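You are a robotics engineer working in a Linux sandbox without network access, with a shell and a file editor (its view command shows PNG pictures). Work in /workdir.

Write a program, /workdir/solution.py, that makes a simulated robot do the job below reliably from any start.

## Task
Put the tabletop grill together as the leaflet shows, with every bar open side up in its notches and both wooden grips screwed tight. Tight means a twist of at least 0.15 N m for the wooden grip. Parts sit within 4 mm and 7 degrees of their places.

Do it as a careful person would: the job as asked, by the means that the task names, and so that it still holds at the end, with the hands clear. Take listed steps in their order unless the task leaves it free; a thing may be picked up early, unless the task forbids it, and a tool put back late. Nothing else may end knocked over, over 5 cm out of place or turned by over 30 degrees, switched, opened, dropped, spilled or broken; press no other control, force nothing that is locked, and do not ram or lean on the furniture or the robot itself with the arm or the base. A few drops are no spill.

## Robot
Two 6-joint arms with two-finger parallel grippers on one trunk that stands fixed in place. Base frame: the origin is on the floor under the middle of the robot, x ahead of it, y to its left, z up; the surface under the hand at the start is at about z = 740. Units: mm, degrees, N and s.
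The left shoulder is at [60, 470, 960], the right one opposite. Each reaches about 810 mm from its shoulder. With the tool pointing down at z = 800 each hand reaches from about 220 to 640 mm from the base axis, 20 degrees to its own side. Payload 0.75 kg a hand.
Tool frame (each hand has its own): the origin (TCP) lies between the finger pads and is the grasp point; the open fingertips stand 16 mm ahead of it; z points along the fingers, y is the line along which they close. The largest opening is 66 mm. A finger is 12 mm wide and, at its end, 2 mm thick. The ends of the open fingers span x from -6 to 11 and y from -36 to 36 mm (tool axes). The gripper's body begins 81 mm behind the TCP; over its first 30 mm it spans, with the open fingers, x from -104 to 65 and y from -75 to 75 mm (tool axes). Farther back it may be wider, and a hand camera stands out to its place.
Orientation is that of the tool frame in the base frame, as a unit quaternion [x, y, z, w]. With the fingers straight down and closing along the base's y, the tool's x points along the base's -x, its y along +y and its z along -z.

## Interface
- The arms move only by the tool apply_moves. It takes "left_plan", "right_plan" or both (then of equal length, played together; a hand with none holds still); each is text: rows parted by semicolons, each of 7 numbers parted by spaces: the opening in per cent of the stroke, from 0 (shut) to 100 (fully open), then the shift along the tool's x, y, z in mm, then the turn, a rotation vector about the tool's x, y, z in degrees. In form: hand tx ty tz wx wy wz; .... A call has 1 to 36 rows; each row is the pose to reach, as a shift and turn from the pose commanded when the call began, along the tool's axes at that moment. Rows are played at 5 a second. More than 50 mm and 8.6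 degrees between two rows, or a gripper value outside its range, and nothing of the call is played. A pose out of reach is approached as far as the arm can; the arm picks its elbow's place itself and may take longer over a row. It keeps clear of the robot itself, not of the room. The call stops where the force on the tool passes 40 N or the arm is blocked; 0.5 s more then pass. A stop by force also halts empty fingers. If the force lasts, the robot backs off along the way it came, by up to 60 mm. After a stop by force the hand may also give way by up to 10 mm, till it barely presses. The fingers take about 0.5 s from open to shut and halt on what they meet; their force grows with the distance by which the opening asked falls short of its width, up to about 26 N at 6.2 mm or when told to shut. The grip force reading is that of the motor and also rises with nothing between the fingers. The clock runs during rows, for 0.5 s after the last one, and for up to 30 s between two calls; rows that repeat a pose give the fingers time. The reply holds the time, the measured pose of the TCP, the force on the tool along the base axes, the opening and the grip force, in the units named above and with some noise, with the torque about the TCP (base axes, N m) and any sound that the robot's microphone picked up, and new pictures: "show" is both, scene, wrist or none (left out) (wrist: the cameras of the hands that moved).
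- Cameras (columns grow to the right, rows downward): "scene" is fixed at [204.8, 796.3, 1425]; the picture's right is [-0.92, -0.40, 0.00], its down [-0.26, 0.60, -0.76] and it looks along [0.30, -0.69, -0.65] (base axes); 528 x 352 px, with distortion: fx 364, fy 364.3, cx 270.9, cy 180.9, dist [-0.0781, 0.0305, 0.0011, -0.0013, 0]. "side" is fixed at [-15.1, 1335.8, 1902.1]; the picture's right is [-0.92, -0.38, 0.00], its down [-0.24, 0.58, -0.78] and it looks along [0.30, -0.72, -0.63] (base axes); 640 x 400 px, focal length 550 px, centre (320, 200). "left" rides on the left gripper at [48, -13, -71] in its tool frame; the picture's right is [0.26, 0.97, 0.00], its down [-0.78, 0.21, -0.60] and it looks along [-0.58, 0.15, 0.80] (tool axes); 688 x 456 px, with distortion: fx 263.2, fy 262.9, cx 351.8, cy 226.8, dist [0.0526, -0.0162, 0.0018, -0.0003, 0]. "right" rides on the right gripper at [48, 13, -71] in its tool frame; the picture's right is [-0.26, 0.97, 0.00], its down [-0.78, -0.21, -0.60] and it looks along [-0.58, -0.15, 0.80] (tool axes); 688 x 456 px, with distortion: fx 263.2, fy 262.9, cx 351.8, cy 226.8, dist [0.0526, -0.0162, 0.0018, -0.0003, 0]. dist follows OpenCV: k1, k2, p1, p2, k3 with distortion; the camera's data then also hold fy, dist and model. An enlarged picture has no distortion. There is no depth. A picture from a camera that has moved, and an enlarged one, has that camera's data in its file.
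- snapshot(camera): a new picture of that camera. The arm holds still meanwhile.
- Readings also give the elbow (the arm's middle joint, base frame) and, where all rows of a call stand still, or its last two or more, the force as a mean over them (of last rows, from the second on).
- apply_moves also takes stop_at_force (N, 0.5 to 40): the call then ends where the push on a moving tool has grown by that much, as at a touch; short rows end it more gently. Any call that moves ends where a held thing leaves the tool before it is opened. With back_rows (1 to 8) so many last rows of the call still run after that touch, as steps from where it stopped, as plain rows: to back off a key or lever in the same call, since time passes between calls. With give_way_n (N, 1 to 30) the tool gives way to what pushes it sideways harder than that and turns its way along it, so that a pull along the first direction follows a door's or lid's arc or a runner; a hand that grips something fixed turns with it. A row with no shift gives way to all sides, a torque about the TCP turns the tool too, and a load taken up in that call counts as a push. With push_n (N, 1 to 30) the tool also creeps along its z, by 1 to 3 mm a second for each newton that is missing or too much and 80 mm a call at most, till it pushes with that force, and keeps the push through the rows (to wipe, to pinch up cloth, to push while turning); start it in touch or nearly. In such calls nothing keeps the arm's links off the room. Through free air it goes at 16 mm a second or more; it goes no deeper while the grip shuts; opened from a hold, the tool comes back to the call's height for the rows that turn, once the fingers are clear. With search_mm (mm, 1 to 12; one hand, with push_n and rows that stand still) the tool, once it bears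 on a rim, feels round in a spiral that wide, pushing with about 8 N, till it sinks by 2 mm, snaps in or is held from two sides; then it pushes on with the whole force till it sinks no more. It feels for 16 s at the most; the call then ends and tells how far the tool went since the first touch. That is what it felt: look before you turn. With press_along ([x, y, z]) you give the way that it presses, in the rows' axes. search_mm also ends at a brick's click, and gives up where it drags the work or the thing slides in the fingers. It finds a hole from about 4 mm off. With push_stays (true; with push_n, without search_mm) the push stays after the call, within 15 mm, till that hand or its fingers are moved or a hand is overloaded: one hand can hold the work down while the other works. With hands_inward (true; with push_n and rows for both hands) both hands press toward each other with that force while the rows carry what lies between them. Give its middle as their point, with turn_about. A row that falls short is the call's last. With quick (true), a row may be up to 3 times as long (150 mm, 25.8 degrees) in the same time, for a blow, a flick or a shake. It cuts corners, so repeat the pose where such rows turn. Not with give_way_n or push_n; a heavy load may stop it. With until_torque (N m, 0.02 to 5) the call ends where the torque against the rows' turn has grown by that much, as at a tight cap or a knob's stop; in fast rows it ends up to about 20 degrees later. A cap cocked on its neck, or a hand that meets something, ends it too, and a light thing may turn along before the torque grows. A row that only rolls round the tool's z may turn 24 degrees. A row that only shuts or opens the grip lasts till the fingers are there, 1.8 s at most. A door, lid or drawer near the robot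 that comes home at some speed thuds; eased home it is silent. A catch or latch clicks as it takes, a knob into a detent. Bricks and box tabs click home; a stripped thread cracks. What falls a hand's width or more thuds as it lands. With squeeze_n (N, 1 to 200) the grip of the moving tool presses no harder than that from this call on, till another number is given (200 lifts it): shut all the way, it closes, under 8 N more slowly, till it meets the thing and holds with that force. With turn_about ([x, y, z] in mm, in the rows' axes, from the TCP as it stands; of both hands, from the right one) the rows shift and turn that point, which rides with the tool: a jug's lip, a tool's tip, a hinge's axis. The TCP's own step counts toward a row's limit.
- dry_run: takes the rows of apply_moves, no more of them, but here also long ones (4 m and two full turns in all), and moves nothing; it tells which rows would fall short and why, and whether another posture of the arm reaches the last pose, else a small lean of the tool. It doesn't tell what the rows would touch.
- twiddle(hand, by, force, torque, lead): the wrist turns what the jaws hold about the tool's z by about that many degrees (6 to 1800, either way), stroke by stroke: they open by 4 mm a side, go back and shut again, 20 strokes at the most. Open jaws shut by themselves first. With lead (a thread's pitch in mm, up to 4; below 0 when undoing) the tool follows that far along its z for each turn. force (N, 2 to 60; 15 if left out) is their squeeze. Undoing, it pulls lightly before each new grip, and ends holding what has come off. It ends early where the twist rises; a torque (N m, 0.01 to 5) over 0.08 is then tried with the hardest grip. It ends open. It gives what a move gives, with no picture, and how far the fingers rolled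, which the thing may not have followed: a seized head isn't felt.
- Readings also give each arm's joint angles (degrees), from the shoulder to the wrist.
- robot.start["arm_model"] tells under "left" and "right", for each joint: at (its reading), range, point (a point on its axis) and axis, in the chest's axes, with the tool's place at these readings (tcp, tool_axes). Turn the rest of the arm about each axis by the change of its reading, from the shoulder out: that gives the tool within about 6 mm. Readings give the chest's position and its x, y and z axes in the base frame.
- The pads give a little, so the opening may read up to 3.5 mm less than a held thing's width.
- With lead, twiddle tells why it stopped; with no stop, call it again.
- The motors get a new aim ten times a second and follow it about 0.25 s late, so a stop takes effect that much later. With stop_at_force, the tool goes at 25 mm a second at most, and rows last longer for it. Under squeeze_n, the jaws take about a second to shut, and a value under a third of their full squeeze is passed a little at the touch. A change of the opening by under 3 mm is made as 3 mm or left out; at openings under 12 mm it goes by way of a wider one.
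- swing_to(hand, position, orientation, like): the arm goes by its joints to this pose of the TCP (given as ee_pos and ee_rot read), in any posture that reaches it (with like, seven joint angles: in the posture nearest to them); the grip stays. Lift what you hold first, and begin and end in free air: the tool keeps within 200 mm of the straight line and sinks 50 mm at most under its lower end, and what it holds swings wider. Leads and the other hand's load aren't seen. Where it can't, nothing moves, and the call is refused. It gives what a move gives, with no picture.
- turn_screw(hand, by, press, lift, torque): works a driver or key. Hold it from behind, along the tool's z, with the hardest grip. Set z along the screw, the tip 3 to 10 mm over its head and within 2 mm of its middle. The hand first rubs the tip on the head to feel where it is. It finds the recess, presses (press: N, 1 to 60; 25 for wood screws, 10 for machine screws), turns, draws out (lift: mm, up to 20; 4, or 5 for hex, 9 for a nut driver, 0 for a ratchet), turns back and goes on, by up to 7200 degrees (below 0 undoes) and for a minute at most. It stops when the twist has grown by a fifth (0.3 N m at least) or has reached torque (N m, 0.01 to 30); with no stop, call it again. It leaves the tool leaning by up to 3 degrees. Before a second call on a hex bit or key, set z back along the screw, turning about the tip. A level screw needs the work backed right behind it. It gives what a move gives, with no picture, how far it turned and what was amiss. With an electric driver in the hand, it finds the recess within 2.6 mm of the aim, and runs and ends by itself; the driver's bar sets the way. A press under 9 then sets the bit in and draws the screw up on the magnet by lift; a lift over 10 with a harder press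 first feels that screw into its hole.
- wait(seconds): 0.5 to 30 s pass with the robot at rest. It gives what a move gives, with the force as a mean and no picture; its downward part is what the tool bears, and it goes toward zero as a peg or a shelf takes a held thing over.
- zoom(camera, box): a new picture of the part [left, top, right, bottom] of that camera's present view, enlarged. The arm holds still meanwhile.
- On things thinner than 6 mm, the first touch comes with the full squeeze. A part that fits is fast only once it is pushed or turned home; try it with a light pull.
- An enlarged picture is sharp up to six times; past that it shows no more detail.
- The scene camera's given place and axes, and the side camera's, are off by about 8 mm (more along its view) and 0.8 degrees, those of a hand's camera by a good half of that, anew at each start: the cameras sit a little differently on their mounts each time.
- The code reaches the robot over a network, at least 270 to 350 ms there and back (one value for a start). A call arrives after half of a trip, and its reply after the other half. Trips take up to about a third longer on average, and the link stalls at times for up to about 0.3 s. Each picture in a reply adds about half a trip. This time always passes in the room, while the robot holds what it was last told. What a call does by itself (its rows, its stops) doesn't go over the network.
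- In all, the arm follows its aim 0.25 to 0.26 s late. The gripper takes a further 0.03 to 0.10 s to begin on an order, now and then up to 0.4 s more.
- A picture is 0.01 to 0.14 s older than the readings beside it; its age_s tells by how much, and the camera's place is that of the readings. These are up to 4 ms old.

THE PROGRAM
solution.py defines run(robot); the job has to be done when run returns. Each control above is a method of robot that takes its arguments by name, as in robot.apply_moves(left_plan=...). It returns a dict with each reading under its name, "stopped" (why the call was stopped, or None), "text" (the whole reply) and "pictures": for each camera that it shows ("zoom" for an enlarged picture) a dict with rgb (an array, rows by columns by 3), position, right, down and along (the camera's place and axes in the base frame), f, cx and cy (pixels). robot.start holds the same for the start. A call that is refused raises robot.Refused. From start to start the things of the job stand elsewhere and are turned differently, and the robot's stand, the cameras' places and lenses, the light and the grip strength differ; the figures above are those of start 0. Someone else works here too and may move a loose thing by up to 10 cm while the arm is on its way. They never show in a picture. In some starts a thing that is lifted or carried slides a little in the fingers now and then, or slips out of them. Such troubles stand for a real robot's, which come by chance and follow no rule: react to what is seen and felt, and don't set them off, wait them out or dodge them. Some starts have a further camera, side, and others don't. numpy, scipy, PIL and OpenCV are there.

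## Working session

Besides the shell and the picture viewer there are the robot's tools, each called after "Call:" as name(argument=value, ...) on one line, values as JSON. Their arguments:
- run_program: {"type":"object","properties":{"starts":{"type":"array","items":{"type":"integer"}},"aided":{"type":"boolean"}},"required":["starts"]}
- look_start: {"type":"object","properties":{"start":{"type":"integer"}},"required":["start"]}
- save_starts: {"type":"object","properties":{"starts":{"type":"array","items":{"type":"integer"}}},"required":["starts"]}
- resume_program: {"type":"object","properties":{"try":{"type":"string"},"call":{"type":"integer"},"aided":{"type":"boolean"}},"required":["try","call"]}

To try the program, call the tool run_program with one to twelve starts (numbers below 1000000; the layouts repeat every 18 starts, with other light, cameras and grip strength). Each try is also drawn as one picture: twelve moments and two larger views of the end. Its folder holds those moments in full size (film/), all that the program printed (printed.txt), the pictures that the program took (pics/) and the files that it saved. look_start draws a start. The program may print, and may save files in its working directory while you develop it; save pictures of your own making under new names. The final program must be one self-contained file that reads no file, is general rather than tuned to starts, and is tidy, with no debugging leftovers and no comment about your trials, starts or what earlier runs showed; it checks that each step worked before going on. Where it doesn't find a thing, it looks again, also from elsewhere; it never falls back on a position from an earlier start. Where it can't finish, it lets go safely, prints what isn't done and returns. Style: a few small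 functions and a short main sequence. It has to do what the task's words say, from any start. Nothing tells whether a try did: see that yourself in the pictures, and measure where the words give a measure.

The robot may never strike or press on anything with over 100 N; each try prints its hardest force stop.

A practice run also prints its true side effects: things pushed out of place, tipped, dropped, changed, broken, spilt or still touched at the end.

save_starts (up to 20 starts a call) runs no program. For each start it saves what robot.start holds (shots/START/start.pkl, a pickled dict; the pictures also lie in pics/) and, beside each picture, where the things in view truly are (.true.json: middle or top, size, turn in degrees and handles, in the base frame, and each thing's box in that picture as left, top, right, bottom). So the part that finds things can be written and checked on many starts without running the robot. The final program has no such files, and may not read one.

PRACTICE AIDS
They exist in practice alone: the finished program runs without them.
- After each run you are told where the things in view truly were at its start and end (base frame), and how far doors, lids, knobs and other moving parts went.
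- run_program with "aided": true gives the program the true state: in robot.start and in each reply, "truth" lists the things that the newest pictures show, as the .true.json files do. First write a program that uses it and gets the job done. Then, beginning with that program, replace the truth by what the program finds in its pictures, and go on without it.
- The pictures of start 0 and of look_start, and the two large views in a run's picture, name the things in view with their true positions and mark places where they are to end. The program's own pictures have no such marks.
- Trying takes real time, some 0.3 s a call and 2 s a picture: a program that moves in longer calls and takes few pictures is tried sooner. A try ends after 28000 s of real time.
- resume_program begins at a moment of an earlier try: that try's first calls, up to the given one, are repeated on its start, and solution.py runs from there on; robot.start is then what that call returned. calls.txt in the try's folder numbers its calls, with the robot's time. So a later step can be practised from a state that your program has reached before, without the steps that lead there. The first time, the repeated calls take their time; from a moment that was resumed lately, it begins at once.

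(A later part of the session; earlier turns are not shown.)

```bash
cd /workdir; dev/mk.sh dev/hooks.py; cd dev; cat common.py rp.py sv.py t37.py t39.py t27.py t28.py t36.py sub.py lg.sh; ls ../runs | tail -30
```

```text
1929 solution.py
import pickle,glob,json,sys,time,os
def load_src(names): exec(compile(''.join(open(glob.glob(f'/workdir/src/{n}_*.py')[0]).read() for n in names),'src','exec'),globals())
def dsurvey(s):
    f=glob.glob(f'/workdir/runs/*_start{s}/survey.pkl')[0]; L=pickle.load(open(f,'rb'))
    for e in L: e[1]['rgb']=cv2.imdecode(e[1]['rgb'],1)
    return L
def truths(s):
    seen={}
    for f in glob.glob(f'/workdir/shots/{s%18}/pics/*.true.json'):
        for t in json.load(open(f))['things']: seen[(t['name'],tuple(t['centre']))]=t
    return [seen[k] for k in sorted(seen)]
def campose(p):
    T=shift(*p['position']); T[:3,:3]=Rotation.from_matrix(np.column_stack([p['right'],p['down'],p['along']])).as_matrix(); return T
def overlay(pic,items,gain=1.5,text=''):
    im=np.ascontiguousarray((255*(pic.rgb/255.)**(1/gain)).astype(np.uint8))
    for k,(sh,M,scr) in enumerate(items):
        for u in pic.project(carry(M,sh.points[visible(pic,sh,M,scr)])): cv2.circle(im,tuple(np.round(u*16).astype(int)),12,[(0,255,0),(0,255,255),(255,0,255)][k%3],-1,cv2.LINE_AA,4)
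    cv2.putText(im,text,(4,im.shape[0]-8),0,.6,(255,255,0),2)
    return im
def montage(ims,cols=2,sc=1,path='/workdir/pics/m.png'):
    ims=[cv2.resize(i,None,fx=sc,fy=sc,interpolation=cv2.INTER_AREA if sc<1 else cv2.INTER_CUBIC) for i in ims]
    H=max(i.shape[0] for i in ims);W=max(i.shape[1] for i in ims); m=np.zeros((H*((len(ims)+cols-1)//cols),W*cols,3),np.uint8)
    for k,i in enumerate(ims): m[k//cols*H:,k%cols*W:][:i.shape[0],:i.shape[1]]=i
    cv2.imwrite(path,m[...,::-1])
STARTS=[0,1,2,3,4,5,6,7,8,9,10,13,14,15,16,17]
os.system('rm -f /workdir/pics/m.png')
# offline replay of the pictures of a run, with poses from its log
import re
def parse(run):
    d=f'/workdir/runs/{run}/'; s=int(run.split('start')[1])
    calls=[int(l.split()[0]) for l in open(d+'calls.txt') if l.split()[-1] in('snapshot','zoom')]
    files=[f for f in sorted(glob.glob(d+'pics/*.json'),key=lambda f:int(f.split('/')[-1].split('_')[0])) if not f.split('/')[-1].startswith('000') and 'true' not in f]
    assert len(calls)==len(files),(len(calls),len(files))
    L=open(d+'log.txt').read().splitlines()
    who={int(m[1]):m[2] for l in L for m in [re.search(r'see (\d+) (\w+)',l)] if m}
    start=pickle.load(open(f'/workdir/shots/{s}/start.pkl','rb'))
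    arms=[Arm(n,start) for n in('left','right')]
    kinds=[BOX,PARTS_BOARD,BAR_RACK]+[k for k in LEAFLET_ORDER for _ in k.seats]
    w=World(None,arms,[Thing(k) for k in kinds]); w.board.shape=BOARD; w.rack.shape=RACK
    def view(n):
        f=files[calls.index(n)]; data=json.load(open(f)); data['rgb']=cv2.imread(f[:-4]+'png')[...,::-1].copy()
        a=arms[(who.get(n) or f.split('_')[-1][:-5])=='right']
        v=View(Picture(data),a,inverse(a.side,shift(*-a.bias)@a.given_tool(data)),66); v.picture.n=n; return v
    def state(n):
        for a in arms:
            a.q=HOME.copy(); a.errors=np.array(next(m[1] for l in L for m in [re.search(r'\] '+a.name+r' \[(.*)\]',l)] if m).split(),float)
            w.doubt[a.slot,a.slot]=a.first_doubt()*0.03
        for t in w.things: t.pose=None
        for l in L:
            m=re.match(r'\[\s*(\d+)\s+\d+\] (FOUND|relocated|PUT|pick) [a-z]+(\d+) c=\[(.*?)\] yaw=(\S+) tilt=(\S+)',l)
            if m and (int(m[1])<n or m[2]=='FOUND'):
                t=w.things[int(m[3])]
                if float(m[6])<10 and m[2]!='pick':
                    w.put(t,shift(*map(float,m[4].split()))@turn('z',float(m[5]))@shift(*-t.shape.middle),(.02,.02,.5,2,2,.05) if not t.kind.grasps else SEATED)
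                else: t.pose=None
        w.table=np.concatenate([carry(b.pose,b.shape.corners)[:,:2] for b in w.things[:3]]); w.barriers=leaflet_room(w.box)
        return w
    return calls,view,state
# offline survey from a run's first pictures
exec(open('common.py').read()); load_src('abcdefgh')
np.set_printoptions(precision=2,suppress=True,linewidth=200)
def pics(run):
    return [f for f in sorted(glob.glob(f'/workdir/runs/{run}/pics/*.json'),key=lambda f:int(f.split('/')[-1].split('_')[0])) if not f.split('/')[-1].startswith('000') and 'true' not in f]
def fresh(run,n=8):
    s=int(run.split('start')[1]); start=pickle.load(open(f'/workdir/shots/{s}/start.pkl','rb'))
    arms=[Arm(h,start) for h in('left','right')]
    for a in arms: a.q=HOME.copy()
    w=World(None,arms,[Thing(k) for k in [BOX,PARTS_BOARD,BAR_RACK]+[k for k in LEAFLET_ORDER for _ in k.seats]]); views=[]
    for f in pics(run)[:n]:
        if 'zoom' in f: break
        data=json.load(open(f)); data['rgb']=cv2.imread(f[:-4]+'png')[...,::-1].copy(); a=arms['right' in f.split('/')[-1]]
        views.append(View(Picture(data),a,inverse(a.side,shift(*-a.bias)@a.given_tool(data)),66))
    for a in arms: w.learn_mount(a,[v.picture for v in views if v.arm is a])
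    return w,views,s
def alltruth(s):
    seen={}
    for d in glob.glob('/workdir/shots/*'):
        if int(d.split('/')[-1])%18==s%18:
            for f in glob.glob(d+'/pics/*.true.json'):
                for t in json.load(open(f))['things']: seen[(t['name'],tuple(t['centre']))]=t
    return list(seen.values())
def board_errors(w,s):
    o=[]
    for b,n in zip(w.things,('grill firebox','grill parts board','grill bar board')):
        t=[t for t in alltruth(s) if t['name']==n]
        o.append('lost' if b.pose is None else '?' if not t else f"{norm(b.pose[:2,3]-t[0]['centre'][:2]):.0f}")
    return o
RUNS=sorted(r.split('/')[-1] for r in glob.glob('/workdir/runs/0*_start*') if int(r.split('/')[-1][:3]) in (18,20) or int(r.split('/')[-1][:3])>22)
exec(open('common.py').read()); load_src('abc')
def rect(pic,T,sc=.36,x0=60,x1=1100,y0=-900,y1=900,z=TABLE):
    v,u=np.mgrid[:int((x1-x0)*sc),:int((y1-y0)*sc)]
    P=np.stack([x1-v/sc,y1-u/sc,z+0*u],-1); C=carry(inv(T),P.reshape(-1,3)).reshape(P.shape); px=pic.project(C).astype(np.float32); px[C[...,2]<20]=-9
    return cv2.remap(pic.rgb,px,None,cv2.INTER_LINEAR)
if __name__=='__main__':
    ims=[]
    for s in map(int,sys.argv[1:]):
        st=pickle.load(open(f'../shots/{s}/start.pkl','rb')); n='side' if 'side' in st['pictures'] else 'scene'; d=st['pictures'][n]
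        im=rect(Picture(d),campose(d),.28); im=np.ascontiguousarray((255*(im/255.)**.7).astype(np.uint8))
        for x in (200,300,800,900): cv2.line(im,(0,int((1100-x)*.28)),(60,int((1100-x)*.28)),(0,255,0)); cv2.line(im,(440,int((1100-x)*.28)),(600,int((1100-x)*.28)),(0,255,0))
        for y in (-700,-600,0,600,700): cv2.line(im,(int((900-y)*.28),250),(int((900-y)*.28),300),(0,255,255))
        cv2.putText(im,f'{s} {n}',(4,20),0,.6,(255,255,0),2); ims.append(im)
    montage(ims,3)
exec(open('sv.py').read()); import resource
_c=confirm; EV=[]
def confirm(w,t,pose,*a):
    e=_c(w,t,pose,*a); EV.append((t.kind.name[:5],round(e),*t.pose[:2,3].round().astype(int).tolist())); return e
for run in sys.argv[1:] or RUNS:
    t0=time.time(); w,views,s=fresh(run); EV.clear(); find_boards(w,views)
    print(run,board_errors(w,s),round(time.time()-t0),'s',resource.getrusage(0).ru_maxrss>>10,'MB',[[e[1:] for e in sorted(EV,key=lambda e:-e[1]) if e[0]==n][:3] for n in('parts','bar r')],flush=True)
# offline drag + routes from the true layouts
exec(open('lay.py').read().split("if __name__=='__main__': montage")[0]); load_src('defghijk')
KN={k.name.split()[-1]:k for k in LEAFLET_ORDER}
def truepose(t):
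    sh=KN[t['name'].split()[-1]].shape; R=turn('z',t['yaw']+(90 if sh is BAR else 0))
    if sh is GRIP and t['tilt']: R=R@turn('y',t['tilt'])
    if sh is BAR and t['tilt']>30: R=R@turn('x',61)
    if sh is BAR: return shift(*t['centre'])@R@shift(z=-6.5)
    return shift(*t['centre'])@R@shift(*-sh.middle)
def trueworld(s):
    st=pickle.load(open(f'../shots/{s}/start.pkl','rb')); arms=[Arm(h,st) for h in('left','right')]
    for a in arms: a.q=HOME.copy()
    tr=[t for t in truths(s) if t['name'].split()[-1] in KN]; parts=[Thing(KN[t['name'].split()[-1]]) for t in tr]
    w=World(None,arms,[Thing(k) for k in(BOX,PARTS_BOARD,BAR_RACK)]+parts)
    for t,m,sh in zip(w.things,marks(s),(FIREBOX,BOARD,RACK)): t.pose=m[1]; t.shape=sh
    w.barriers=leaflet_room(w.box); w.table=table_top(w)
    for p,t in zip(parts,tr): p.pose=truepose(t); p.last=tuple(p.pose[:2,3])
    return w
def simdrag(w,c=130):
    global GYRATION
    P=[]; o=[]
    for _ in range(14):
        if shortfall(w,w.box.pose)==0: break
        spot,target=plan_drag(w)
        if spot is None: o.append('stuck'); break
        p=(w.box.pose@spot)[None,:3,3]; d=(target@spot)[None,:3,3]-p; T=w.box.pose[None]; g=GYRATION; GYRATION=c
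        for k in range(7): T=trailed(T,p+k*d/7,d/7)
        GYRATION=g; w.box.pose=T[0]; P.append(T[0]); o.append(f"{remoteness(p).min():.0f}:{norm(d):.0f}/{drag_map(w)(T)[0][0]:.0f}")
    return P,o
if __name__=='__main__':
    ims=[]
    for s in map(int,sys.argv[2:]):
        w=trueworld(s); t0=time.time(); s0=shortfall(w,w.box.pose); P,o=simdrag(w,float(sys.argv[1]))
        print(s,round(s0),'->',round(shortfall(w,w.box.pose)),*o,round(time.time()-t0),flush=True)
        if P: ims.append(top(s,[(T,(170,200,255)) for T in P[:-1]]+[(P[-1],(255,0,0))]))
    montage(ims,4,.75)
# offline: the whole plan with ideal moves
exec(open('t27.py').read().split("if __name__=='__main__':\n    ims")[0]); load_src('l')
O=[]; SPOTS=[]
def move_part(w,t,st):
    t.pose=st.board.pose@st.place; t.tight=st.final and t.kind is WOODEN_GRIP
    O.append(f"{st.cost:.0f}{st.arm.name[0]}"+('' if st.final else '*'))
    if not st.final: SPOTS.append(t.pose[:3,3])
import builtins
def print(*a,**k): O.append('!')
ims=[]
for s in map(int,sys.argv[2:]):
    w=trueworld(s); t0=time.time(); P,o=simdrag(w); O[:]=[f'drags {len(P)} short {shortfall(w,w.box.pose):.0f}']; SPOTS.clear()
    for kind in (WOODEN_GRIP,GREASE_CUP): O.append('|'); make_ready(w,kind)
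    for kind in LEAFLET_ORDER:
        O.append('|'+kind.name.split()[-1]); install(w,kind)
    builtins.print(s,' '.join(O),missing(w,LEAFLET_ORDER),round(time.time()-t0),flush=True)
    im=top(s,[(w.box.pose,(255,0,0))]); ims.append(im)
    for p in SPOTS: cv2.circle(im,(int((620-p[1])*.42),int((860-p[0])*.42)),5,(200,0,200),2)
montage(ims,3,.75,f'/workdir/pics/{sys.argv[1]}.png')
exec(open('t27.py').read().split("if __name__=='__main__':\n    ims")[0]); load_src('l')
np.set_printoptions(precision=1,suppress=True,linewidth=200)
ims=[]
for s in map(int,sys.argv[1:]):
    w=trueworld(s); P,o=simdrag(w); kind=WOODEN_GRIP
    t=[t for t in w.things if t.kind is kind and t.pose[2,2]<.5][0]; relief=obstacles(w,t)
    ways=[(a,g) for a in w.arms for g in kind.grasps]
    print(s,t.pose[:3,3],t.pose[:3,2])
    print('begin',np.array([best_tools(a,kind,as_grasped(kind,t.pose)[None],g,relief)[1][0] for a,g in ways]).reshape(2,-1))
    pl=relay_places(w,kind,relief); up=pl[:,2,2]>.9; inb=w.box.bears(pl)
    C=np.array([best_tools(a,kind,pl,g,relief)[1] for a,g in ways])
    for name,m in (('up out',up&~inb),('up in',up&inb),('ly out',~up&~inb),('ly in',~up&inb)):
        print(name,m.sum(),(C[:,m]<99).sum(1).reshape(2,-1).tolist())
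    im=top(s,[(w.box.pose,(255,0,0))]); ims.append(im)
    for p,u in zip(pl[:,:3,3],up): cv2.circle(im,(int((620-p[1])*.42),int((860-p[0])*.42)),2,(200,0,200) if u else (0,150,0),-1)
montage(ims,2,1.3)
def sub(p, *pairs):
    p='/workdir/'+(p if '/' in p else 'src/'+p); s=open(p).read()
    for a,b in pairs:
        assert s.count(a)==1,(p,a,s.count(a)); s=s.replace(a,b)
    open(p,'w').write(s)
def redef(p, name, text):
    """replaces the top-level function name by text"""
    import re
    p='/workdir/src/'+p; s=open(p).read()
    m=re.search(r'^def '+name+r'\(.*?(?=^\S|\Z)',s,re.S|re.M); assert m,name
    open(p,'w').write(s[:m.start()]+(text.strip('\n')+'\n\n\n' if text else '')+s[m.end():])
#!/bin/bash
# lg.sh run_start from to [width]: log lines of calls from..to
awk -v a=$2 -v b=$3 '{n=substr($0,2,4)+0} n>=a && n<=b' /workdir/runs/$1/log.txt | cut -c1-${4:-170}
012_start9
013_start11
014_start11
015_start11
015_start29
016_start1
016_start11
016_start9
017_start1
017_start11
017_start9
018_start19
018_start21
018_start27
018_start30
018_start34
018_start36
020_start38
020_start39
020_start40
020_start41
020_start42
020_start43
020_start44
020_start46
020_start49
020_start50
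020_start51
020_start53
022_start11
```

```bash
cd /workdir; for s in 40 41 43 46 49 51 39 53; do echo == $s; grep -E "TROUBLE|STOPPED" runs/020_start$s/log.txt | cut -c1-150 | head -24; done
```

```text
== 40
[ 261   655] TROUBLE the fingers shut to 0.0 mm on the grease gutter
[ 817  1826] STOPPED apply_moves stopped in row 6 (left hand): the torque grew by the amount asked; the commanded pose is now the measured one
[ 888  1977] STOPPED apply_moves stopped in row 15 (right hand): the torque grew by the amount asked; the commanded pose is now the measured one
== 41
[ 598  1292] STOPPED apply_moves stopped in row 9 (left hand): the torque grew by the amount asked; the commanded pose is now the measured one
[ 662  1433] STOPPED apply_moves stopped in row 5 (right hand): the torque grew by the amount asked; the commanded pose is now the measured one
== 43
[ 185   518] TROUBLE a pose was out of reach
[ 342   850] TROUBLE the grease gutter does not go in
[ 738  1614] STOPPED apply_moves stopped in row 9 (left hand): the arm was blocked (hand on something outside); the commanded pose is now the measured
[ 741  1618] STOPPED apply_moves stopped in row 1 (left hand): the arm was blocked (hand on something outside); the commanded pose is now the measured
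[ 741  1618] TROUBLE stopped in row 1 (left hand): the arm was blocked (hand on something outside); the commanded pose is now the measured one
[ 786  1716] STOPPED apply_moves stopped in row 11 (left hand): the torque grew by the amount asked; the commanded pose is now the measured one
[ 846  1852] STOPPED apply_moves stopped in row 9 (left hand): the torque grew by the amount asked; the commanded pose is now the measured one
== 46
[ 223   587] TROUBLE the hand does not get over the coal pan
[ 689  1532] STOPPED apply_moves stopped in row 4 (right hand): the torque grew by the amount asked; the commanded pose is now the measured one
[ 699  1548] STOPPED apply_moves stopped in row 3 (right hand): the torque grew by the amount asked; the commanded pose is now the measured one
[ 773  1715] STOPPED apply_moves stopped in row 15 (left hand): the torque grew by the amount asked; the commanded pose is now the measured one
== 49
[  94   304] TROUBLE a pose was out of reach
[ 135   420] TROUBLE a pose was out of reach
[ 137   449] TROUBLE a pose was out of reach
[ 168   539] TROUBLE a pose was out of reach
[ 170   555] TROUBLE a pose was out of reach
[ 172   575] TROUBLE a pose was out of reach
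[ 203   661] TROUBLE a pose was out of reach
[ 613  1484] TROUBLE the bar does not go in
[ 691  1634] TROUBLE the fingers shut to 4.2 mm on the bar
[ 878  2022] STOPPED apply_moves stopped in row 9 (left hand): the torque grew by the amount asked; the commanded pose is now the measured one
[ 983  2253] STOPPED apply_moves stopped in row 16 (right hand): the torque grew by the amount asked; the commanded pose is now the measured one
== 51
[ 198   518] TROUBLE the wooden grip is not to be seen
[ 525  1365] TROUBLE no wooden grip can be brought to its place
[ 612  1606] TROUBLE no wooden grip can be brought to its place
[ 697  1827] TROUBLE no wooden grip can be brought to its place
[ 792  2084] TROUBLE no wooden grip can be brought to its place
[ 884  2329] TROUBLE no wooden grip can be brought to its place
[ 973  2567] TROUBLE no wooden grip can be brought to its place
[1059  2796] TROUBLE no wooden grip can be brought to its place
[1140  2934] TROUBLE no grease gutter can be brought to its place
[1140  2934] TROUBLE no grease gutter can be brought to its place
[1140  2934] TROUBLE no grease gutter can be brought to its place
[1140  2934] TROUBLE no grease gutter can be brought to its place
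[1302  3227] TROUBLE the fingers shut to 3.8 mm on the bar
[1377  3343] TROUBLE the bar does not go in
[1485  3502] TROUBLE no bar can be brought to its place
[1485  3502] TROUBLE no bar can be brought to its place
[1485  3502] TROUBLE no bar can be brought to its place
[1485  3502] TROUBLE no bar can be brought to its place
[1485  3502] TROUBLE no bar can be brought to its place
[1485  3502] TROUBLE no bar can be brought to its place
[1647  3900] STOPPED apply_moves stopped in row 10 (right hand): the held thing left the tool; the commanded pose is now the measured one
[1656  3911] STOPPED apply_moves stopped in row 1 (right hand): the force on the tool passed its limit at 40 N (the readings are from after the stop);
[1656  3911] TROUBLE stopped in row 1 (right hand): the force on the tool passed its limit at 40 N (the readings are from after the stop); the command
[1688  3992] TROUBLE a pose was out of reach
== 39
[ 195   504] TROUBLE no wooden grip can be brought to its place
[ 195   504] TROUBLE no wooden grip can be brought to its place
[ 195   504] TROUBLE no wooden grip can be brought to its place
[ 195   504] TROUBLE no wooden grip can be brought to its place
[ 195   504] TROUBLE no wooden grip can be brought to its place
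[ 195   504] TROUBLE no wooden grip can be brought to its place
[ 195   504] TROUBLE no wooden grip can be brought to its place
[ 279   708] TROUBLE no grease gutter can be brought to its place
[ 279   708] TROUBLE no grease gutter can be brought to its place
[ 279   708] TROUBLE no grease gutter can be brought to its place
[ 279   708] TROUBLE no grease gutter can be brought to its place
[ 598  1338] TROUBLE no bar can be brought to its place
[ 598  1338] TROUBLE no bar can be brought to its place
[ 598  1338] TROUBLE no bar can be brought to its place
[ 598  1338] TROUBLE no bar can be brought to its place
[ 598  1338] TROUBLE no bar can be brought to its place
[ 598  1338] TROUBLE no bar can be brought to its place
[ 598  1338] TROUBLE no bar can be brought to its place
[ 792  1861] STOPPED apply_moves stopped in row 21 (right hand): the torque grew by the amount asked; the commanded pose is now the measured one
[ 803  1877] TROUBLE no wooden grip can be brought to its place
[ 803  1877] TROUBLE no wooden grip can be brought to its place
[ 803  1877] TROUBLE no wooden grip can be brought to its place
== 53
[ 214   540] TROUBLE the wooden grip is not to be seen
[ 448  1129] TROUBLE a pose was out of reach
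[ 561  1435] TROUBLE a pose was out of reach
[ 563  1443] TROUBLE a pose was out of reach
[ 565  1452] TROUBLE a pose was out of reach
[ 567  1460] TROUBLE a pose was out of reach
[ 569  1469] TROUBLE a pose was out of reach
[ 571  1477] TROUBLE a pose was out of reach
[ 573  1486] TROUBLE a pose was out of reach
[ 575  1488] TROUBLE a pose was out of reach
[ 577  1491] TROUBLE a pose was out of reach
[ 579  1494] TROUBLE a pose was out of reach
[ 581  1497] TROUBLE a pose was out of reach
[ 583  1499] TROUBLE a pose was out of reach
[ 585  1502] TROUBLE a pose was out of reach
[ 587  1505] TROUBLE a pose was out of reach
[ 589  1507] TROUBLE a pose was out of reach
[ 591  1510] TROUBLE a pose was out of reach
[ 593  1513] TROUBLE a pose was out of reach
[ 602  1529] TROUBLE a pose was out of reach
[ 604  1531] TROUBLE a pose was out of reach
[ 606  1534] TROUBLE a pose was out of reach
[ 608  1537] TROUBLE a pose was out of reach
[ 610  1539] TROUBLE a pose was out of reach
```

```bash
cd /workdir; dev/lg.sh 020_start49 575 700 200 | grep -vE "^\[.*\]     move" | head -150
```

```text
[ 578  1409]   see 576 right f275 firebox0:278/0.71/0.1 board1:182/0.73/0.3 pan3:327/0.82/0.1 bearer6:90/0.63/0.2 bearer7:193/0.59/0.3 bar8:327/0.60/0.1
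[ 578  1409]   see 578 left f660 firebox0:208/0.74/0.3 board1:103/1.00/0.3 pan3:223/0.91/0.1 gutter5:183/0.88/0.1 bearer6:136/0.75/0.2 bearer7:140/0.61/0.3 bar8:461/0.94/0.3
[ 578  1409]   hunt bar10 2 c=[ 426.2 -125.5  846.8] yaw=1.4 tilt=0.1 seat5 [-0.04  0.01 -0.49  0.87  0.12  0.19]
[ 578  1409] relocated bar10 c=[ 426.2 -125.5  846.8] yaw=1.4 tilt=0.1 seat5 [-0.04  0.01 -0.49  0.87  0.12  0.19]
[ 578  1409] PUT bar10 c=[ 426.2 -125.5  846.8] yaw=1.4 tilt=0.1 seat5 [-0.04  0.01 -0.49  0.87  0.12  0.19]
[ 578  1409] route bar9 15.6 left [ 0. -8.  0. 30.  0. -8.] relay [421.  -6. 840.] 1.0
[ 578  1409] route bar11 17.3 left [  0.   8.   0. -30.   0.  -9.] relay [421.  -6. 840.] 1.0
[ 578  1409] route bar12 16.3 left [  0.   8.   0. -15.   0.  -9.] relay [421.  -6. 840.] 1.0
[ 578  1409] route bar13 15.0 left [ 0. -8.  0. 15.  0. -8.] relay [421.  -6. 840.] 1.0
[ 578  1409] route bar14 14.3 left [  0.   8.   0. -15.   0.  -9.] relay [421.  -6. 840.] 1.0
[ 578  1409] pick bar14 c=[348.7 296.7 763. ] yaw=7.5 tilt=0.2
[ 581  1424]   see 581 left f275 rack2:79/0.95/0.7 bar9:88/0.76/0.4 bar11:271/0.83/1.0 bar12:122/0.82/0.1 bar13:272/0.86/0.7 bar14:253/0.98/0.7
[ 583  1428]     nudge left moved [-1.3  -0.61 -7.99] err [ 0.17  0.33 -0.32] max 0.4 elbow 113 F [2.3, 0.1, 3.3]
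[ 584  1430]     nudge left moved [-0.2 -0.4 -5.8] err [ 0.76  0.06 -0.53] max 0.8 elbow 113 F [2.6, -0.4, 3.8]
[ 585  1431]     nudge left moved [-1.88 -0.39 -2.98] err [-0.54 -0.32  0.49] max 0.7 elbow 114 F [2.7, -1.6, 3.5]
[ 586  1433] picked w 15.1 [ 0.   -0.15  0.   -1.4   0.   -0.52]
[ 586  1433] lower bar14
[ 591  1447]   see 591 left f275 firebox0:87/0.75/0.4 pan3:231/0.86/0.7 bearer7:41/0.66/0.3 bar10:73/0.66/0.1 bar14:163/0.88/1.8
[ 591  1447]     held bar14 [ 0.11 -0.28 -0.04 -2.73  0.19  0.52] c=[418.6  -3.3 857. ] yaw=-178.0 tilt=1.2 seat1 [-0.96 -0.75  0.07  2.72 -2.66 10.4 ] sd [0.72 1.49 0.33 2.   0.28 1.33]
[ 594  1456]   see 594 right f696 firebox0:260/0.82/0.7 rack2:40/0.73/0.3 pan3:251/0.90/0.1 cup4:56/0.96/0.1 gutter5:237/0.91/0.1 bearer6:145/0.87/0.1 bearer7:103/0.64/0.3 bar8:29/0.66/0.1 bar9:207/0.
[ 594  1456]     held bar14 [ 0.4   0.14 -0.01 -2.23  0.14 -0.29] c=[418.3  -3.  856.7] yaw=-178.0 tilt=1.4 seat1 [-1.35 -0.43  0.1   2.99 -3.02 10.08] sd [0.55 0.24 0.25 0.41 0.24 0.46]
[ 594  1456] insert bar14 c=[418.3  -3.  856.7] yaw=-178.0 tilt=1.4 seat1 [-1.35 -0.43  0.1   2.99 -3.02 10.08]
[ 595  1459]     nudge left moved [ 3.32 -2.29 -0.06] err [0.47 0.11 0.12] max 0.8 elbow 41 F [4.9, -8.3, 1.1]
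[ 596  1460]     nudge left moved [ 0.1 -0.  -0.2] err [ 0.54  0.29 -0.1 ] max 1.0 elbow 41 F [-0.3, 0.9, -0.2]
[ 597  1462]     nudge left moved [-0.3  0.1  1. ] err [0.22 0.32 0.88] max 0.4 elbow 41 F [-8.4, 13.6, -3.7]
[ 598  1463]     nudge left moved [ 0.72 -1.97  3.65] err [ 1.14 -2.1   8.3 ] max 2.7 elbow 42 F [15.0, -22.2, -1.1]
[ 599  1464]     nudge left moved [-0.91  1.8   0.4 ] err [-0.61 -1.5   0.32] max 1.8 elbow 43 F [11.5, -17.7, -2.0]
[ 600  1466]     nudge left moved [-1.2   1.49  0.19] err [-0.49  0.    0.05] max 0.8 elbow 43 F [6.3, -9.8, -3.0]
[ 601  1467]     nudge left moved [ 0.8  -0.29  0.4 ] err [1.17 1.14 0.49] max 1.9 elbow 43 F [8.2, -13.0, -2.3]
[ 602  1469]     nudge left moved [ 0.12 -1.7   2.3 ] err [0.52 0.71 2.29] max 0.9 elbow 41 F [-8.1, 15.2, -1.4]
[ 603  1470]     nudge left moved [ 0.3  -1.31 -1.9 ] err [-0.68 -0.59 -1.9 ] max 0.9 elbow 41 F [-12.8, 21.0, -3.5]
[ 604  1472]     nudge left moved [1.   1.3  0.37] err [-0.45 -0.41  0.36] max 0.6 elbow 40 F [-13.6, 19.4, -4.2]
[ 605  1473]     nudge left moved [ 0.59  2.49 -3.22] err [-0.78  0.23 -3.31] max 0.8 elbow 41 F [14.3, -21.5, 0.0]
[ 606  1474]     nudge left moved [-0.41  0.72  0.53] err [ 0.74 -0.29  0.64] max 1.0 elbow 43 F [14.8, -22.5, -0.4]
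[ 607  1476]     nudge left moved [-2.41 -0.4   0.6 ] err [ 0.36 -0.36  0.61] max 0.5 elbow 44 F [13.6, -21.5, -0.5]
[ 608  1477]     nudge left moved [-1.81 -0.   -0.39] err [-0.14  1.2  -0.4 ] max 1.2 elbow 44 F [14.9, -21.6, -0.6]
[ 609  1478]     nudge left moved [ 0.43 -3.6   2.42] err [ 0.25 -0.34  2.39] max 0.5 elbow 42 F [-11.1, 20.6, -3.3]
[ 610  1480]     nudge left moved [ 0.61 -1.21 -0.  ] err [-0.5   0.02 -0.03] max 0.7 elbow 40 F [-12.8, 20.8, -2.9]
[ 611  1481]     nudge left moved [ 2.11 -0.6  -0.5 ] err [-0.37 -0.23 -0.47] max 0.5 elbow 40 F [-13.3, 20.6, -4.5]
[ 612  1483]     nudge left moved [2.41 0.7  0.19] err [ 0.28 -0.5   0.21] max 0.8 elbow 39 F [-5.3, 7.8, -0.8]
[ 613  1484]     nudge left moved [-0.32  2.39 -2.53] err [-0.77 -0.06 -2.55] max 1.0 elbow 40 F [14.3, -23.1, 0.1]
[ 613  1484] inserted 13.5 bar14 [-0.24 -0.04 -0.33 -2.24  0.13 13.46]
[ 613  1484] TROUBLE the bar does not go in
[ 613  1484] route bar14 12.9 left [ -0.   8.   0. -13.  -0.  -9.] relay [421.  -6. 840.] 1.0
[ 613  1484] lower bar14
[ 616  1489]   see 616 left f275 firebox0:105/0.79/0.2 pan3:236/0.89/0.2 bearer7:66/0.77/0.2 bar8:29/0.97/0.5 bar10:125/0.56/0.2 bar14:167/0.88/1.4
[ 616  1489]     held bar14 [ 0.48  0.   -0.06 -3.06  0.22  0.59] c=[419.9  -4.5 865.6] yaw=-178.0 tilt=0.2 seat1 [-0.12 -0.13  0.14  1.35 -1.36 18.97] sd [0.61 1.31 0.31 1.86 0.23 1.19]
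[ 619  1495]   see 619 right f511 firebox0:255/0.83/0.4 rack2:70/0.74/0.1 pan3:249/0.84/0.1 gutter5:260/0.86/0.1 bearer6:163/0.78/0.1 bearer7:116/0.83/0.3 bar8:195/0.66/0.3 bar9:399/0.78/0.3 bar10:244
[ 619  1495]     held bar14 [ 0.47  0.5  -0.08 -2.65  0.16 -0.21] c=[420.   -4.  864.9] yaw=-177.9 tilt=0.3 seat1 [-0.23  0.23  0.18  1.2  -1.8  18.27] sd [0.51 0.24 0.25 0.45 0.21 0.45]
[ 619  1495] insert bar14 c=[420.   -4.  864.9] yaw=-177.9 tilt=0.3 seat1 [-0.23  0.23  0.18  1.2  -1.8  18.27]
[ 620  1499]     nudge left moved [ 1.64 -2.48  5.22] err [ 0.44 -0.98  5.26] max 1.6 elbow 39 F [-13.4, 20.2, -4.1]
[ 621  1500]     nudge left moved [-0.52  0.57 -7.08] err [-0.31 -0.25 -1.99] max 0.7 elbow 41 F [4.3, -7.8, 2.8]
[ 622  1501]     nudge left moved [ 0.28  1.   -1.65] err [ 0.2   1.   -3.46] max 1.4 elbow 41 F [-0.1, 0.1, 0.0]
[ 623  1503]     nudge left moved [-1.33 -0.49  0.33] err [-0.68  0.71 -2.77] max 1.2 elbow 41 F [-7.4, 10.6, -1.7]
[ 624  1504]     nudge left moved [ 1.21 -1.13 -5.3 ] err [ 0.18 -0.88 -1.09] max 0.9 elbow 42 F [4.2, -8.5, 2.9]
[ 625  1506]     nudge left moved [ 0.41  0.59 -0.77] err [ 0.34 -0.42  3.53] max 0.6 elbow 42 F [0.3, -2.6, 2.6]
[ 626  1507]     nudge left moved [-0.31  0.19 -2.39] err [-0.04 -0.32  1.52] max 0.6 elbow 42 F [4.7, -7.1, 3.4]
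[ 627  1508]     nudge left moved [ 0.59  0.1  -2.21] err [ 0.67 -0.04  0.33] max 0.9 elbow 43 F [4.9, -5.8, 3.3]
[ 628  1510]     nudge left moved [-0.92  0.29 -2.72] err [-0.23  0.25 -0.6 ] max 0.7 elbow 43 F [-2.6, 4.3, 2.2]
[ 629  1511]     nudge left moved [-0.8  -0.61 -1.38] err [-1.18 -0.41  1.22] max 1.5 elbow 43 F [-5.5, 7.7, 3.1]
[ 629  1511] inserted 0.2 bar14 [-0.13 -0.19 -0.26  1.19  0.37  0.17]
[ 629  1511] let_go c=[420.2  -6.2 846.8] yaw=-178.4 tilt=0.2 seat1 [-0.13 -0.19 -0.26  1.19  0.37  0.17]
[ 636  1521]   see 634 left f275 firebox0:251/0.74/0.4 rack2:32/0.50/0.0 pan3:361/0.79/0.1 gutter5:231/0.82/0.1 bearer6:114/0.85/0.1 bearer7:89/0.73/0.2 bar8:193/0.76/0.3 bar9:91/0.68/0.3 bar10:209/0.
[ 636  1521]   see 636 right f525 firebox0:334/0.75/0.1 rack2:76/0.66/0.1 pan3:247/0.84/0.0 gutter5:296/0.86/0.1 bearer6:190/0.73/0.2 bearer7:152/0.70/0.4 bar8:191/0.66/0.2 bar9:498/0.78/0.1 bar10:242
[ 636  1521]   hunt bar14 2 c=[421.1  -5.6 846.4] yaw=-178.7 tilt=0.2 seat1 [ 0.17  0.15 -0.64  0.15 -0.14 -0.2 ]
[ 636  1521] relocated bar14 c=[421.1  -5.6 846.4] yaw=-178.7 tilt=0.2 seat1 [ 0.17  0.15 -0.64  0.15 -0.14 -0.2 ]
[ 636  1521] PUT bar14 c=[421.1  -5.6 846.4] yaw=-178.7 tilt=0.2 seat1 [ 0.17  0.15 -0.64  0.15 -0.14 -0.2 ]
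[ 636  1521] route bar9 17.8 left [ 0. -0.  0.  0.  0. -8.] relay [420.  24. 840.] 1.0
[ 636  1521] route bar11 17.8 left [ 0. -8.  0.  0.  0. -8.] relay [420.  24. 840.] 1.0
[ 636  1521] route bar12 19.7 left [ 0. -8.  0.  0.  0. -8.] relay [420.  24. 840.] 1.0
[ 636  1521] route bar13 17.9 left [ 0. -0.  0. 15.  0. -8.] relay [420.  24. 840.] 1.0
[ 636  1521] route bar14 3.6 right [ 0.  8.  0.  0.  0. -8.] goal
[ 636  1521] pick bar14 c=[421.1  -5.6 846.4] yaw=-178.7 tilt=0.2 seat1 [ 0.17  0.15 -0.64  0.15 -0.14 -0.2 ]
[ 641  1541]   see 641 right f275 firebox0:336/0.77/0.9 rack2:117/0.74/0.3 pan3:289/0.75/0.3 gutter5:146/0.58/0.3 bearer6:127/0.92/0.3 bearer7:102/0.83/0.1 bar8:145/0.80/0.1 bar9:224/0.95/0.2 bar10:14
[ 643  1547]     nudge right moved [-1.93  0.41 -3.49] err [-0.09  0.24 -1.07] max 0.5 elbow 46 F [-2.7, -5.3, 0.8]
[ 644  1548]     nudge right moved [ 0.3  -0.3  -3.18] err [-0.75 -0.04  2.43] max 0.8 elbow 46 F [2.6, 4.8, 4.5]
[ 645  1549]     nudge right moved [ 2.51 -0.35 -9.47] err [ 1.02 -0.44 -1.19] max 1.2 elbow 47 F [2.3, 4.7, 4.4]
[ 646  1551]     nudge right moved [-1.82  0.26 -5.81] err [-1.56 -0.23 -2.86] max 1.7 elbow 47 F [-5.1, -8.2, 1.2]
[ 647  1552]     nudge right moved [-0.16  1.43  1.12] err [-0.89  0.75 -1.59] max 1.4 elbow 47 F [2.9, 4.4, 2.8]
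[ 648  1553]     nudge right moved [ 0.99 -0.59  0.12] err [ 0.3   0.03 -1.42] max 0.7 elbow 47 F [4.7, 5.2, 1.9]
[ 649  1555]     nudge right moved [-0.51  0.32 -0.03] err [-0.06  0.25 -1.42] max 0.6 elbow 47 F [0.8, -0.9, 2.3]
[ 650  1556] picked w 15.5 [ 0.   -3.82  0.    2.03  0.   -1.27]
[ 650  1556] lower bar14
[ 654  1567]   see 654 right f275 firebox0:149/0.83/0.4 board1:103/0.50/0.1 pan3:213/0.74/0.1 bearer6:92/0.84/0.1 bar8:167/0.81/0.0 bar10:206/0.83/0.0 bar14:178/0.78/1.0
[ 654  1567]     held bar14 [ 0.09 -4.71 -0.19  1.38  0.09 -0.87] c=[426.9 -96.4 868.5] yaw=1.9 tilt=1.0 seat4 [ 0.08 -1.    0.04  2.73 -0.76 21.87] sd [0.71 1.38 0.33 2.5  0.29 1.26]
[ 657  1575]   see 657 left f475 firebox0:231/0.90/0.9 board1:134/0.87/0.3 pan3:353/0.88/0.2 gutter5:143/0.96/0.2 bearer6:115/0.93/0.2 bearer7:152/0.87/0.4 bar8:163/0.67/0.4 bar10:101/0.98/0.3 bar14:4
[ 657  1575]     held bar14 [ 0.27 -3.8  -0.08  1.32  0.18 -1.4 ] c=[426.2 -97.2 866.5] yaw=1.9 tilt=0.4 seat4 [-0.38  0.12 -0.03  1.78 -1.63 19.87] sd [0.6  0.23 0.26 0.48 0.25 0.42]
[ 657  1575] insert bar14 c=[426.2 -97.2 866.5] yaw=1.9 tilt=0.4 seat4 [-0.38  0.12 -0.03  1.78 -1.63 19.87]
[ 658  1578]     nudge right moved [-3.23  1.81 -0.29] err [-1.47  0.13 -0.26] max 1.5 elbow 50 F [-6.8, -8.8, -0.1]
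[ 659  1579]     nudge right moved [2.34 1.85 2.11] err [1.06 2.17 1.78] max 2.5 elbow 49 F [-15.9, -15.2, -2.6]
[ 660  1581]     nudge right moved [-0.82 -2.75 -1.32] err [ 0.27 -0.55  0.45] max 1.0 elbow 51 F [15.6, 15.7, -1.3]
[ 661  1582]     nudge right moved [0.32 0.4  0.44] err [ 0.61 -0.01  0.89] max 0.7 elbow 51 F [17.2, 15.8, -0.2]
[ 662  1583]     nudge right moved [-1.29  0.25 -4.04] err [-0.89  0.19  0.53] max 1.0 elbow 51 F [-0.5, -0.2, 1.2]
[ 663  1584]     nudge right moved [ 0.19 -0.17 -5.22] err [-0.76 -0.07 -0.7 ] max 0.8 elbow 51 F [2.7, 3.0, 2.3]
[ 664  1586]     nudge right moved [ 1.59  0.09 -3.26] err [1.05 0.04 1.17] max 1.2 elbow 52 F [4.0, 3.1, 3.2]
[ 665  1587]     nudge right moved [-0.6  -0.17 -4.2 ] err [ 0.44 -0.11  0.3 ] max 0.7 elbow 53 F [4.7, 3.2, 4.2]
[ 666  1588]     nudge right moved [-0.79  0.33 -3.78] err [-0.36  0.27  0.72] max 0.5 elbow 53 F [4.2, 3.7, 4.5]
[ 667  1590]     nudge right moved [ 0.42 -0.38 -0.77] err [ 0.03 -0.04  3.75] max 0.1 elbow 53 F [9.4, 7.7, 13.2]
[ 668  1591]     nudge right moved [0.1 0.  0. ] err [ 0.1  -0.07  1.57] max 0.2 elbow 53 F [-16.0, -15.5, 4.3]
[ 668  1591] inserted -0.5 bar14 [ 0.21  0.01 -0.05  0.1  -0.07 -0.46]
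[ 668  1591] let_go c=[424.4 -95.8 846.2] yaw=1.9 tilt=0.2 seat4 [ 0.21  0.01 -0.05  0.1  -0.07 -0.46]
[ 675  1601]   see 673 right f275 firebox0:296/0.76/0.3 board1:123/0.57/0.2 rack2:41/0.59/0.3 pan3:328/0.75/0.2 bearer6:117/0.76/0.1 bearer7:99/0.61/0.3 bar8:319/0.81/0.1 bar10:329/0.64/0.1
[ 675  1601]   see 675 left f514 firebox0:221/0.78/0.3 board1:178/0.89/0.0 pan3:348/0.74/0.3 gutter5:148/0.82/0.2 bearer6:117/0.76/0.1 bearer7:172/0.75/0.4 bar8:251/0.81/0.2 bar10:488/0.78/0.1
[ 675  1601]   hunt bar14 2 c=[424.3 -95.5 846.9] yaw=1.5 tilt=0.3 seat4 [-0.34  0.07 -0.44 -0.02  0.12  0.25]
[ 675  1601] relocated bar14 c=[424.3 -95.5 846.9] yaw=1.5 tilt=0.3 seat4 [-0.34  0.07 -0.44 -0.02  0.12  0.25]
[ 675  1601] PUT bar14 c=[424.3 -95.5 846.9] yaw=1.5 tilt=0.3 seat4 [-0.34  0.07 -0.44 -0.02  0.12  0.25]
[ 675  1601] route bar9 13.8 left [ 0. 32.  0.  0. -7. -9.] goal
[ 675  1601] route bar11 13.7 left [ 0. 32.  0.  0. -7. -9.] goal
[ 675  1601] route bar12 14.0 left [ 0. 32.  0.  0. -7. -9.] goal
[ 675  1601] route bar13 14.1 left [ 0. 32.  0.  0. -7. -9.] goal
[ 675  1601] pick bar11 c=[344.9 326.8 760. ] yaw=7.3 tilt=1.1
[ 678  1613]   see 678 left f275 rack2:86/0.95/0.7 bar9:81/0.68/0.2 bar11:299/0.91/0.8 bar12:100/0.85/0.1 bar13:309/0.97/0.1
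[ 680  1618]     nudge left moved [-1.3  -1.31 -1.19] err [ 0.45 -0.57  0.25] max 0.8 elbow 97 F [4.1, -0.6, 2.8]
[ 681  1619]     nudge left moved [ -7.7    0.16 -10.79] err [-0.74  0.16  0.21] max 0.8 elbow 99 F [3.6, -0.9, 4.2]
[ 682  1620]     nudge left moved [-5.42 -1.84 -8.38] err [-0.36 -1.02  1.16] max 1.2 elbow 100 F [3.4, -0.8, 3.0]
[ 683  1622]     nudge left moved [-2.4   0.78 -6.7 ] err [1.36 0.16 1.14] max 1.4 elbow 101 F [6.6, -2.3, 9.3]
[ 684  1623]     nudge left moved [-0.1 -0.1 -0.2] err [1.26 0.06 0.94] max 1.3 elbow 101 F [10.8, -2.7, 12.8]
[ 685  1624]     nudge left moved [-0.09  0.01  0.01] err [ 1.18 -0.    0.95] max 1.2 elbow 101 F [13.3, -2.4, 14.3]
[ 686  1626]     nudge left moved [-0.21  0.1  -0.1 ] err [1.   0.13 0.83] max 1.2 elbow 101 F [13.1, -2.5, 15.4]
[ 687  1627]     nudge left moved [-0.5  0.1 -0. ] err [0.48 0.23 0.84] max 0.6 elbow 101 F [10.1, -2.3, 16.5]
[ 691  1634] TROUBLE the fingers shut to 4.2 mm on the bar
[ 691  1634] FIND bar11 (np.float64(345.608301445215), np.float64(326.9150355577416))
[ 694  1639]   see 694 left f421 firebox0:48/0.85/1.8 rack2:179/0.99/1.5 bar9:246/0.71/1.4 bar12:388/0.96/0.1 bar13:368/0.79/0.3
[ 694  1639]   hunt bar11 8 c=[344.6 326.6 761.1] yaw=7.3 tilt=0.5
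[ 694  1639] route bar9 13.8 left [ 0. 32.  0.  0. -7. -9.] goal
[ 694  1639] route bar11 14.2 left [ 0. 32.  0.  0. -7. -9.] goal
[ 694  1639] route bar12 14.0 left [ 0. 32.  0.  0. -7. -9.] goal
[ 694  1639] route bar13 14.0 left [ 0. 32.  0.  0. -7. -9.] goal
[ 694  1639] pick bar9 c=[360.5 208.  762.7] yaw=7.1 tilt=0.3
[ 697  1648]   see 697 left f275 firebox0:31/1.00/0.6 rack2:91/0.99/0.3 bar9:308/0.96/0.7 bar11:238/0.84/1.3 bar12:320/0.84/0.5 bar13:241/0.63/1.3
[ 699  1653]     nudge left moved [ -7.34  -1.5  -13.4 ] err [-0.07 -0.5  -0.34] max 0.6 elbow 80 F [4.6, -2.4, 3.9]
[ 700  1654]     nudge left moved [-4.89  0.25 -8.49] err [0.7  0.36 0.58] max 0.9 elbow 81 F [4.3, -1.7, 3.3]
```

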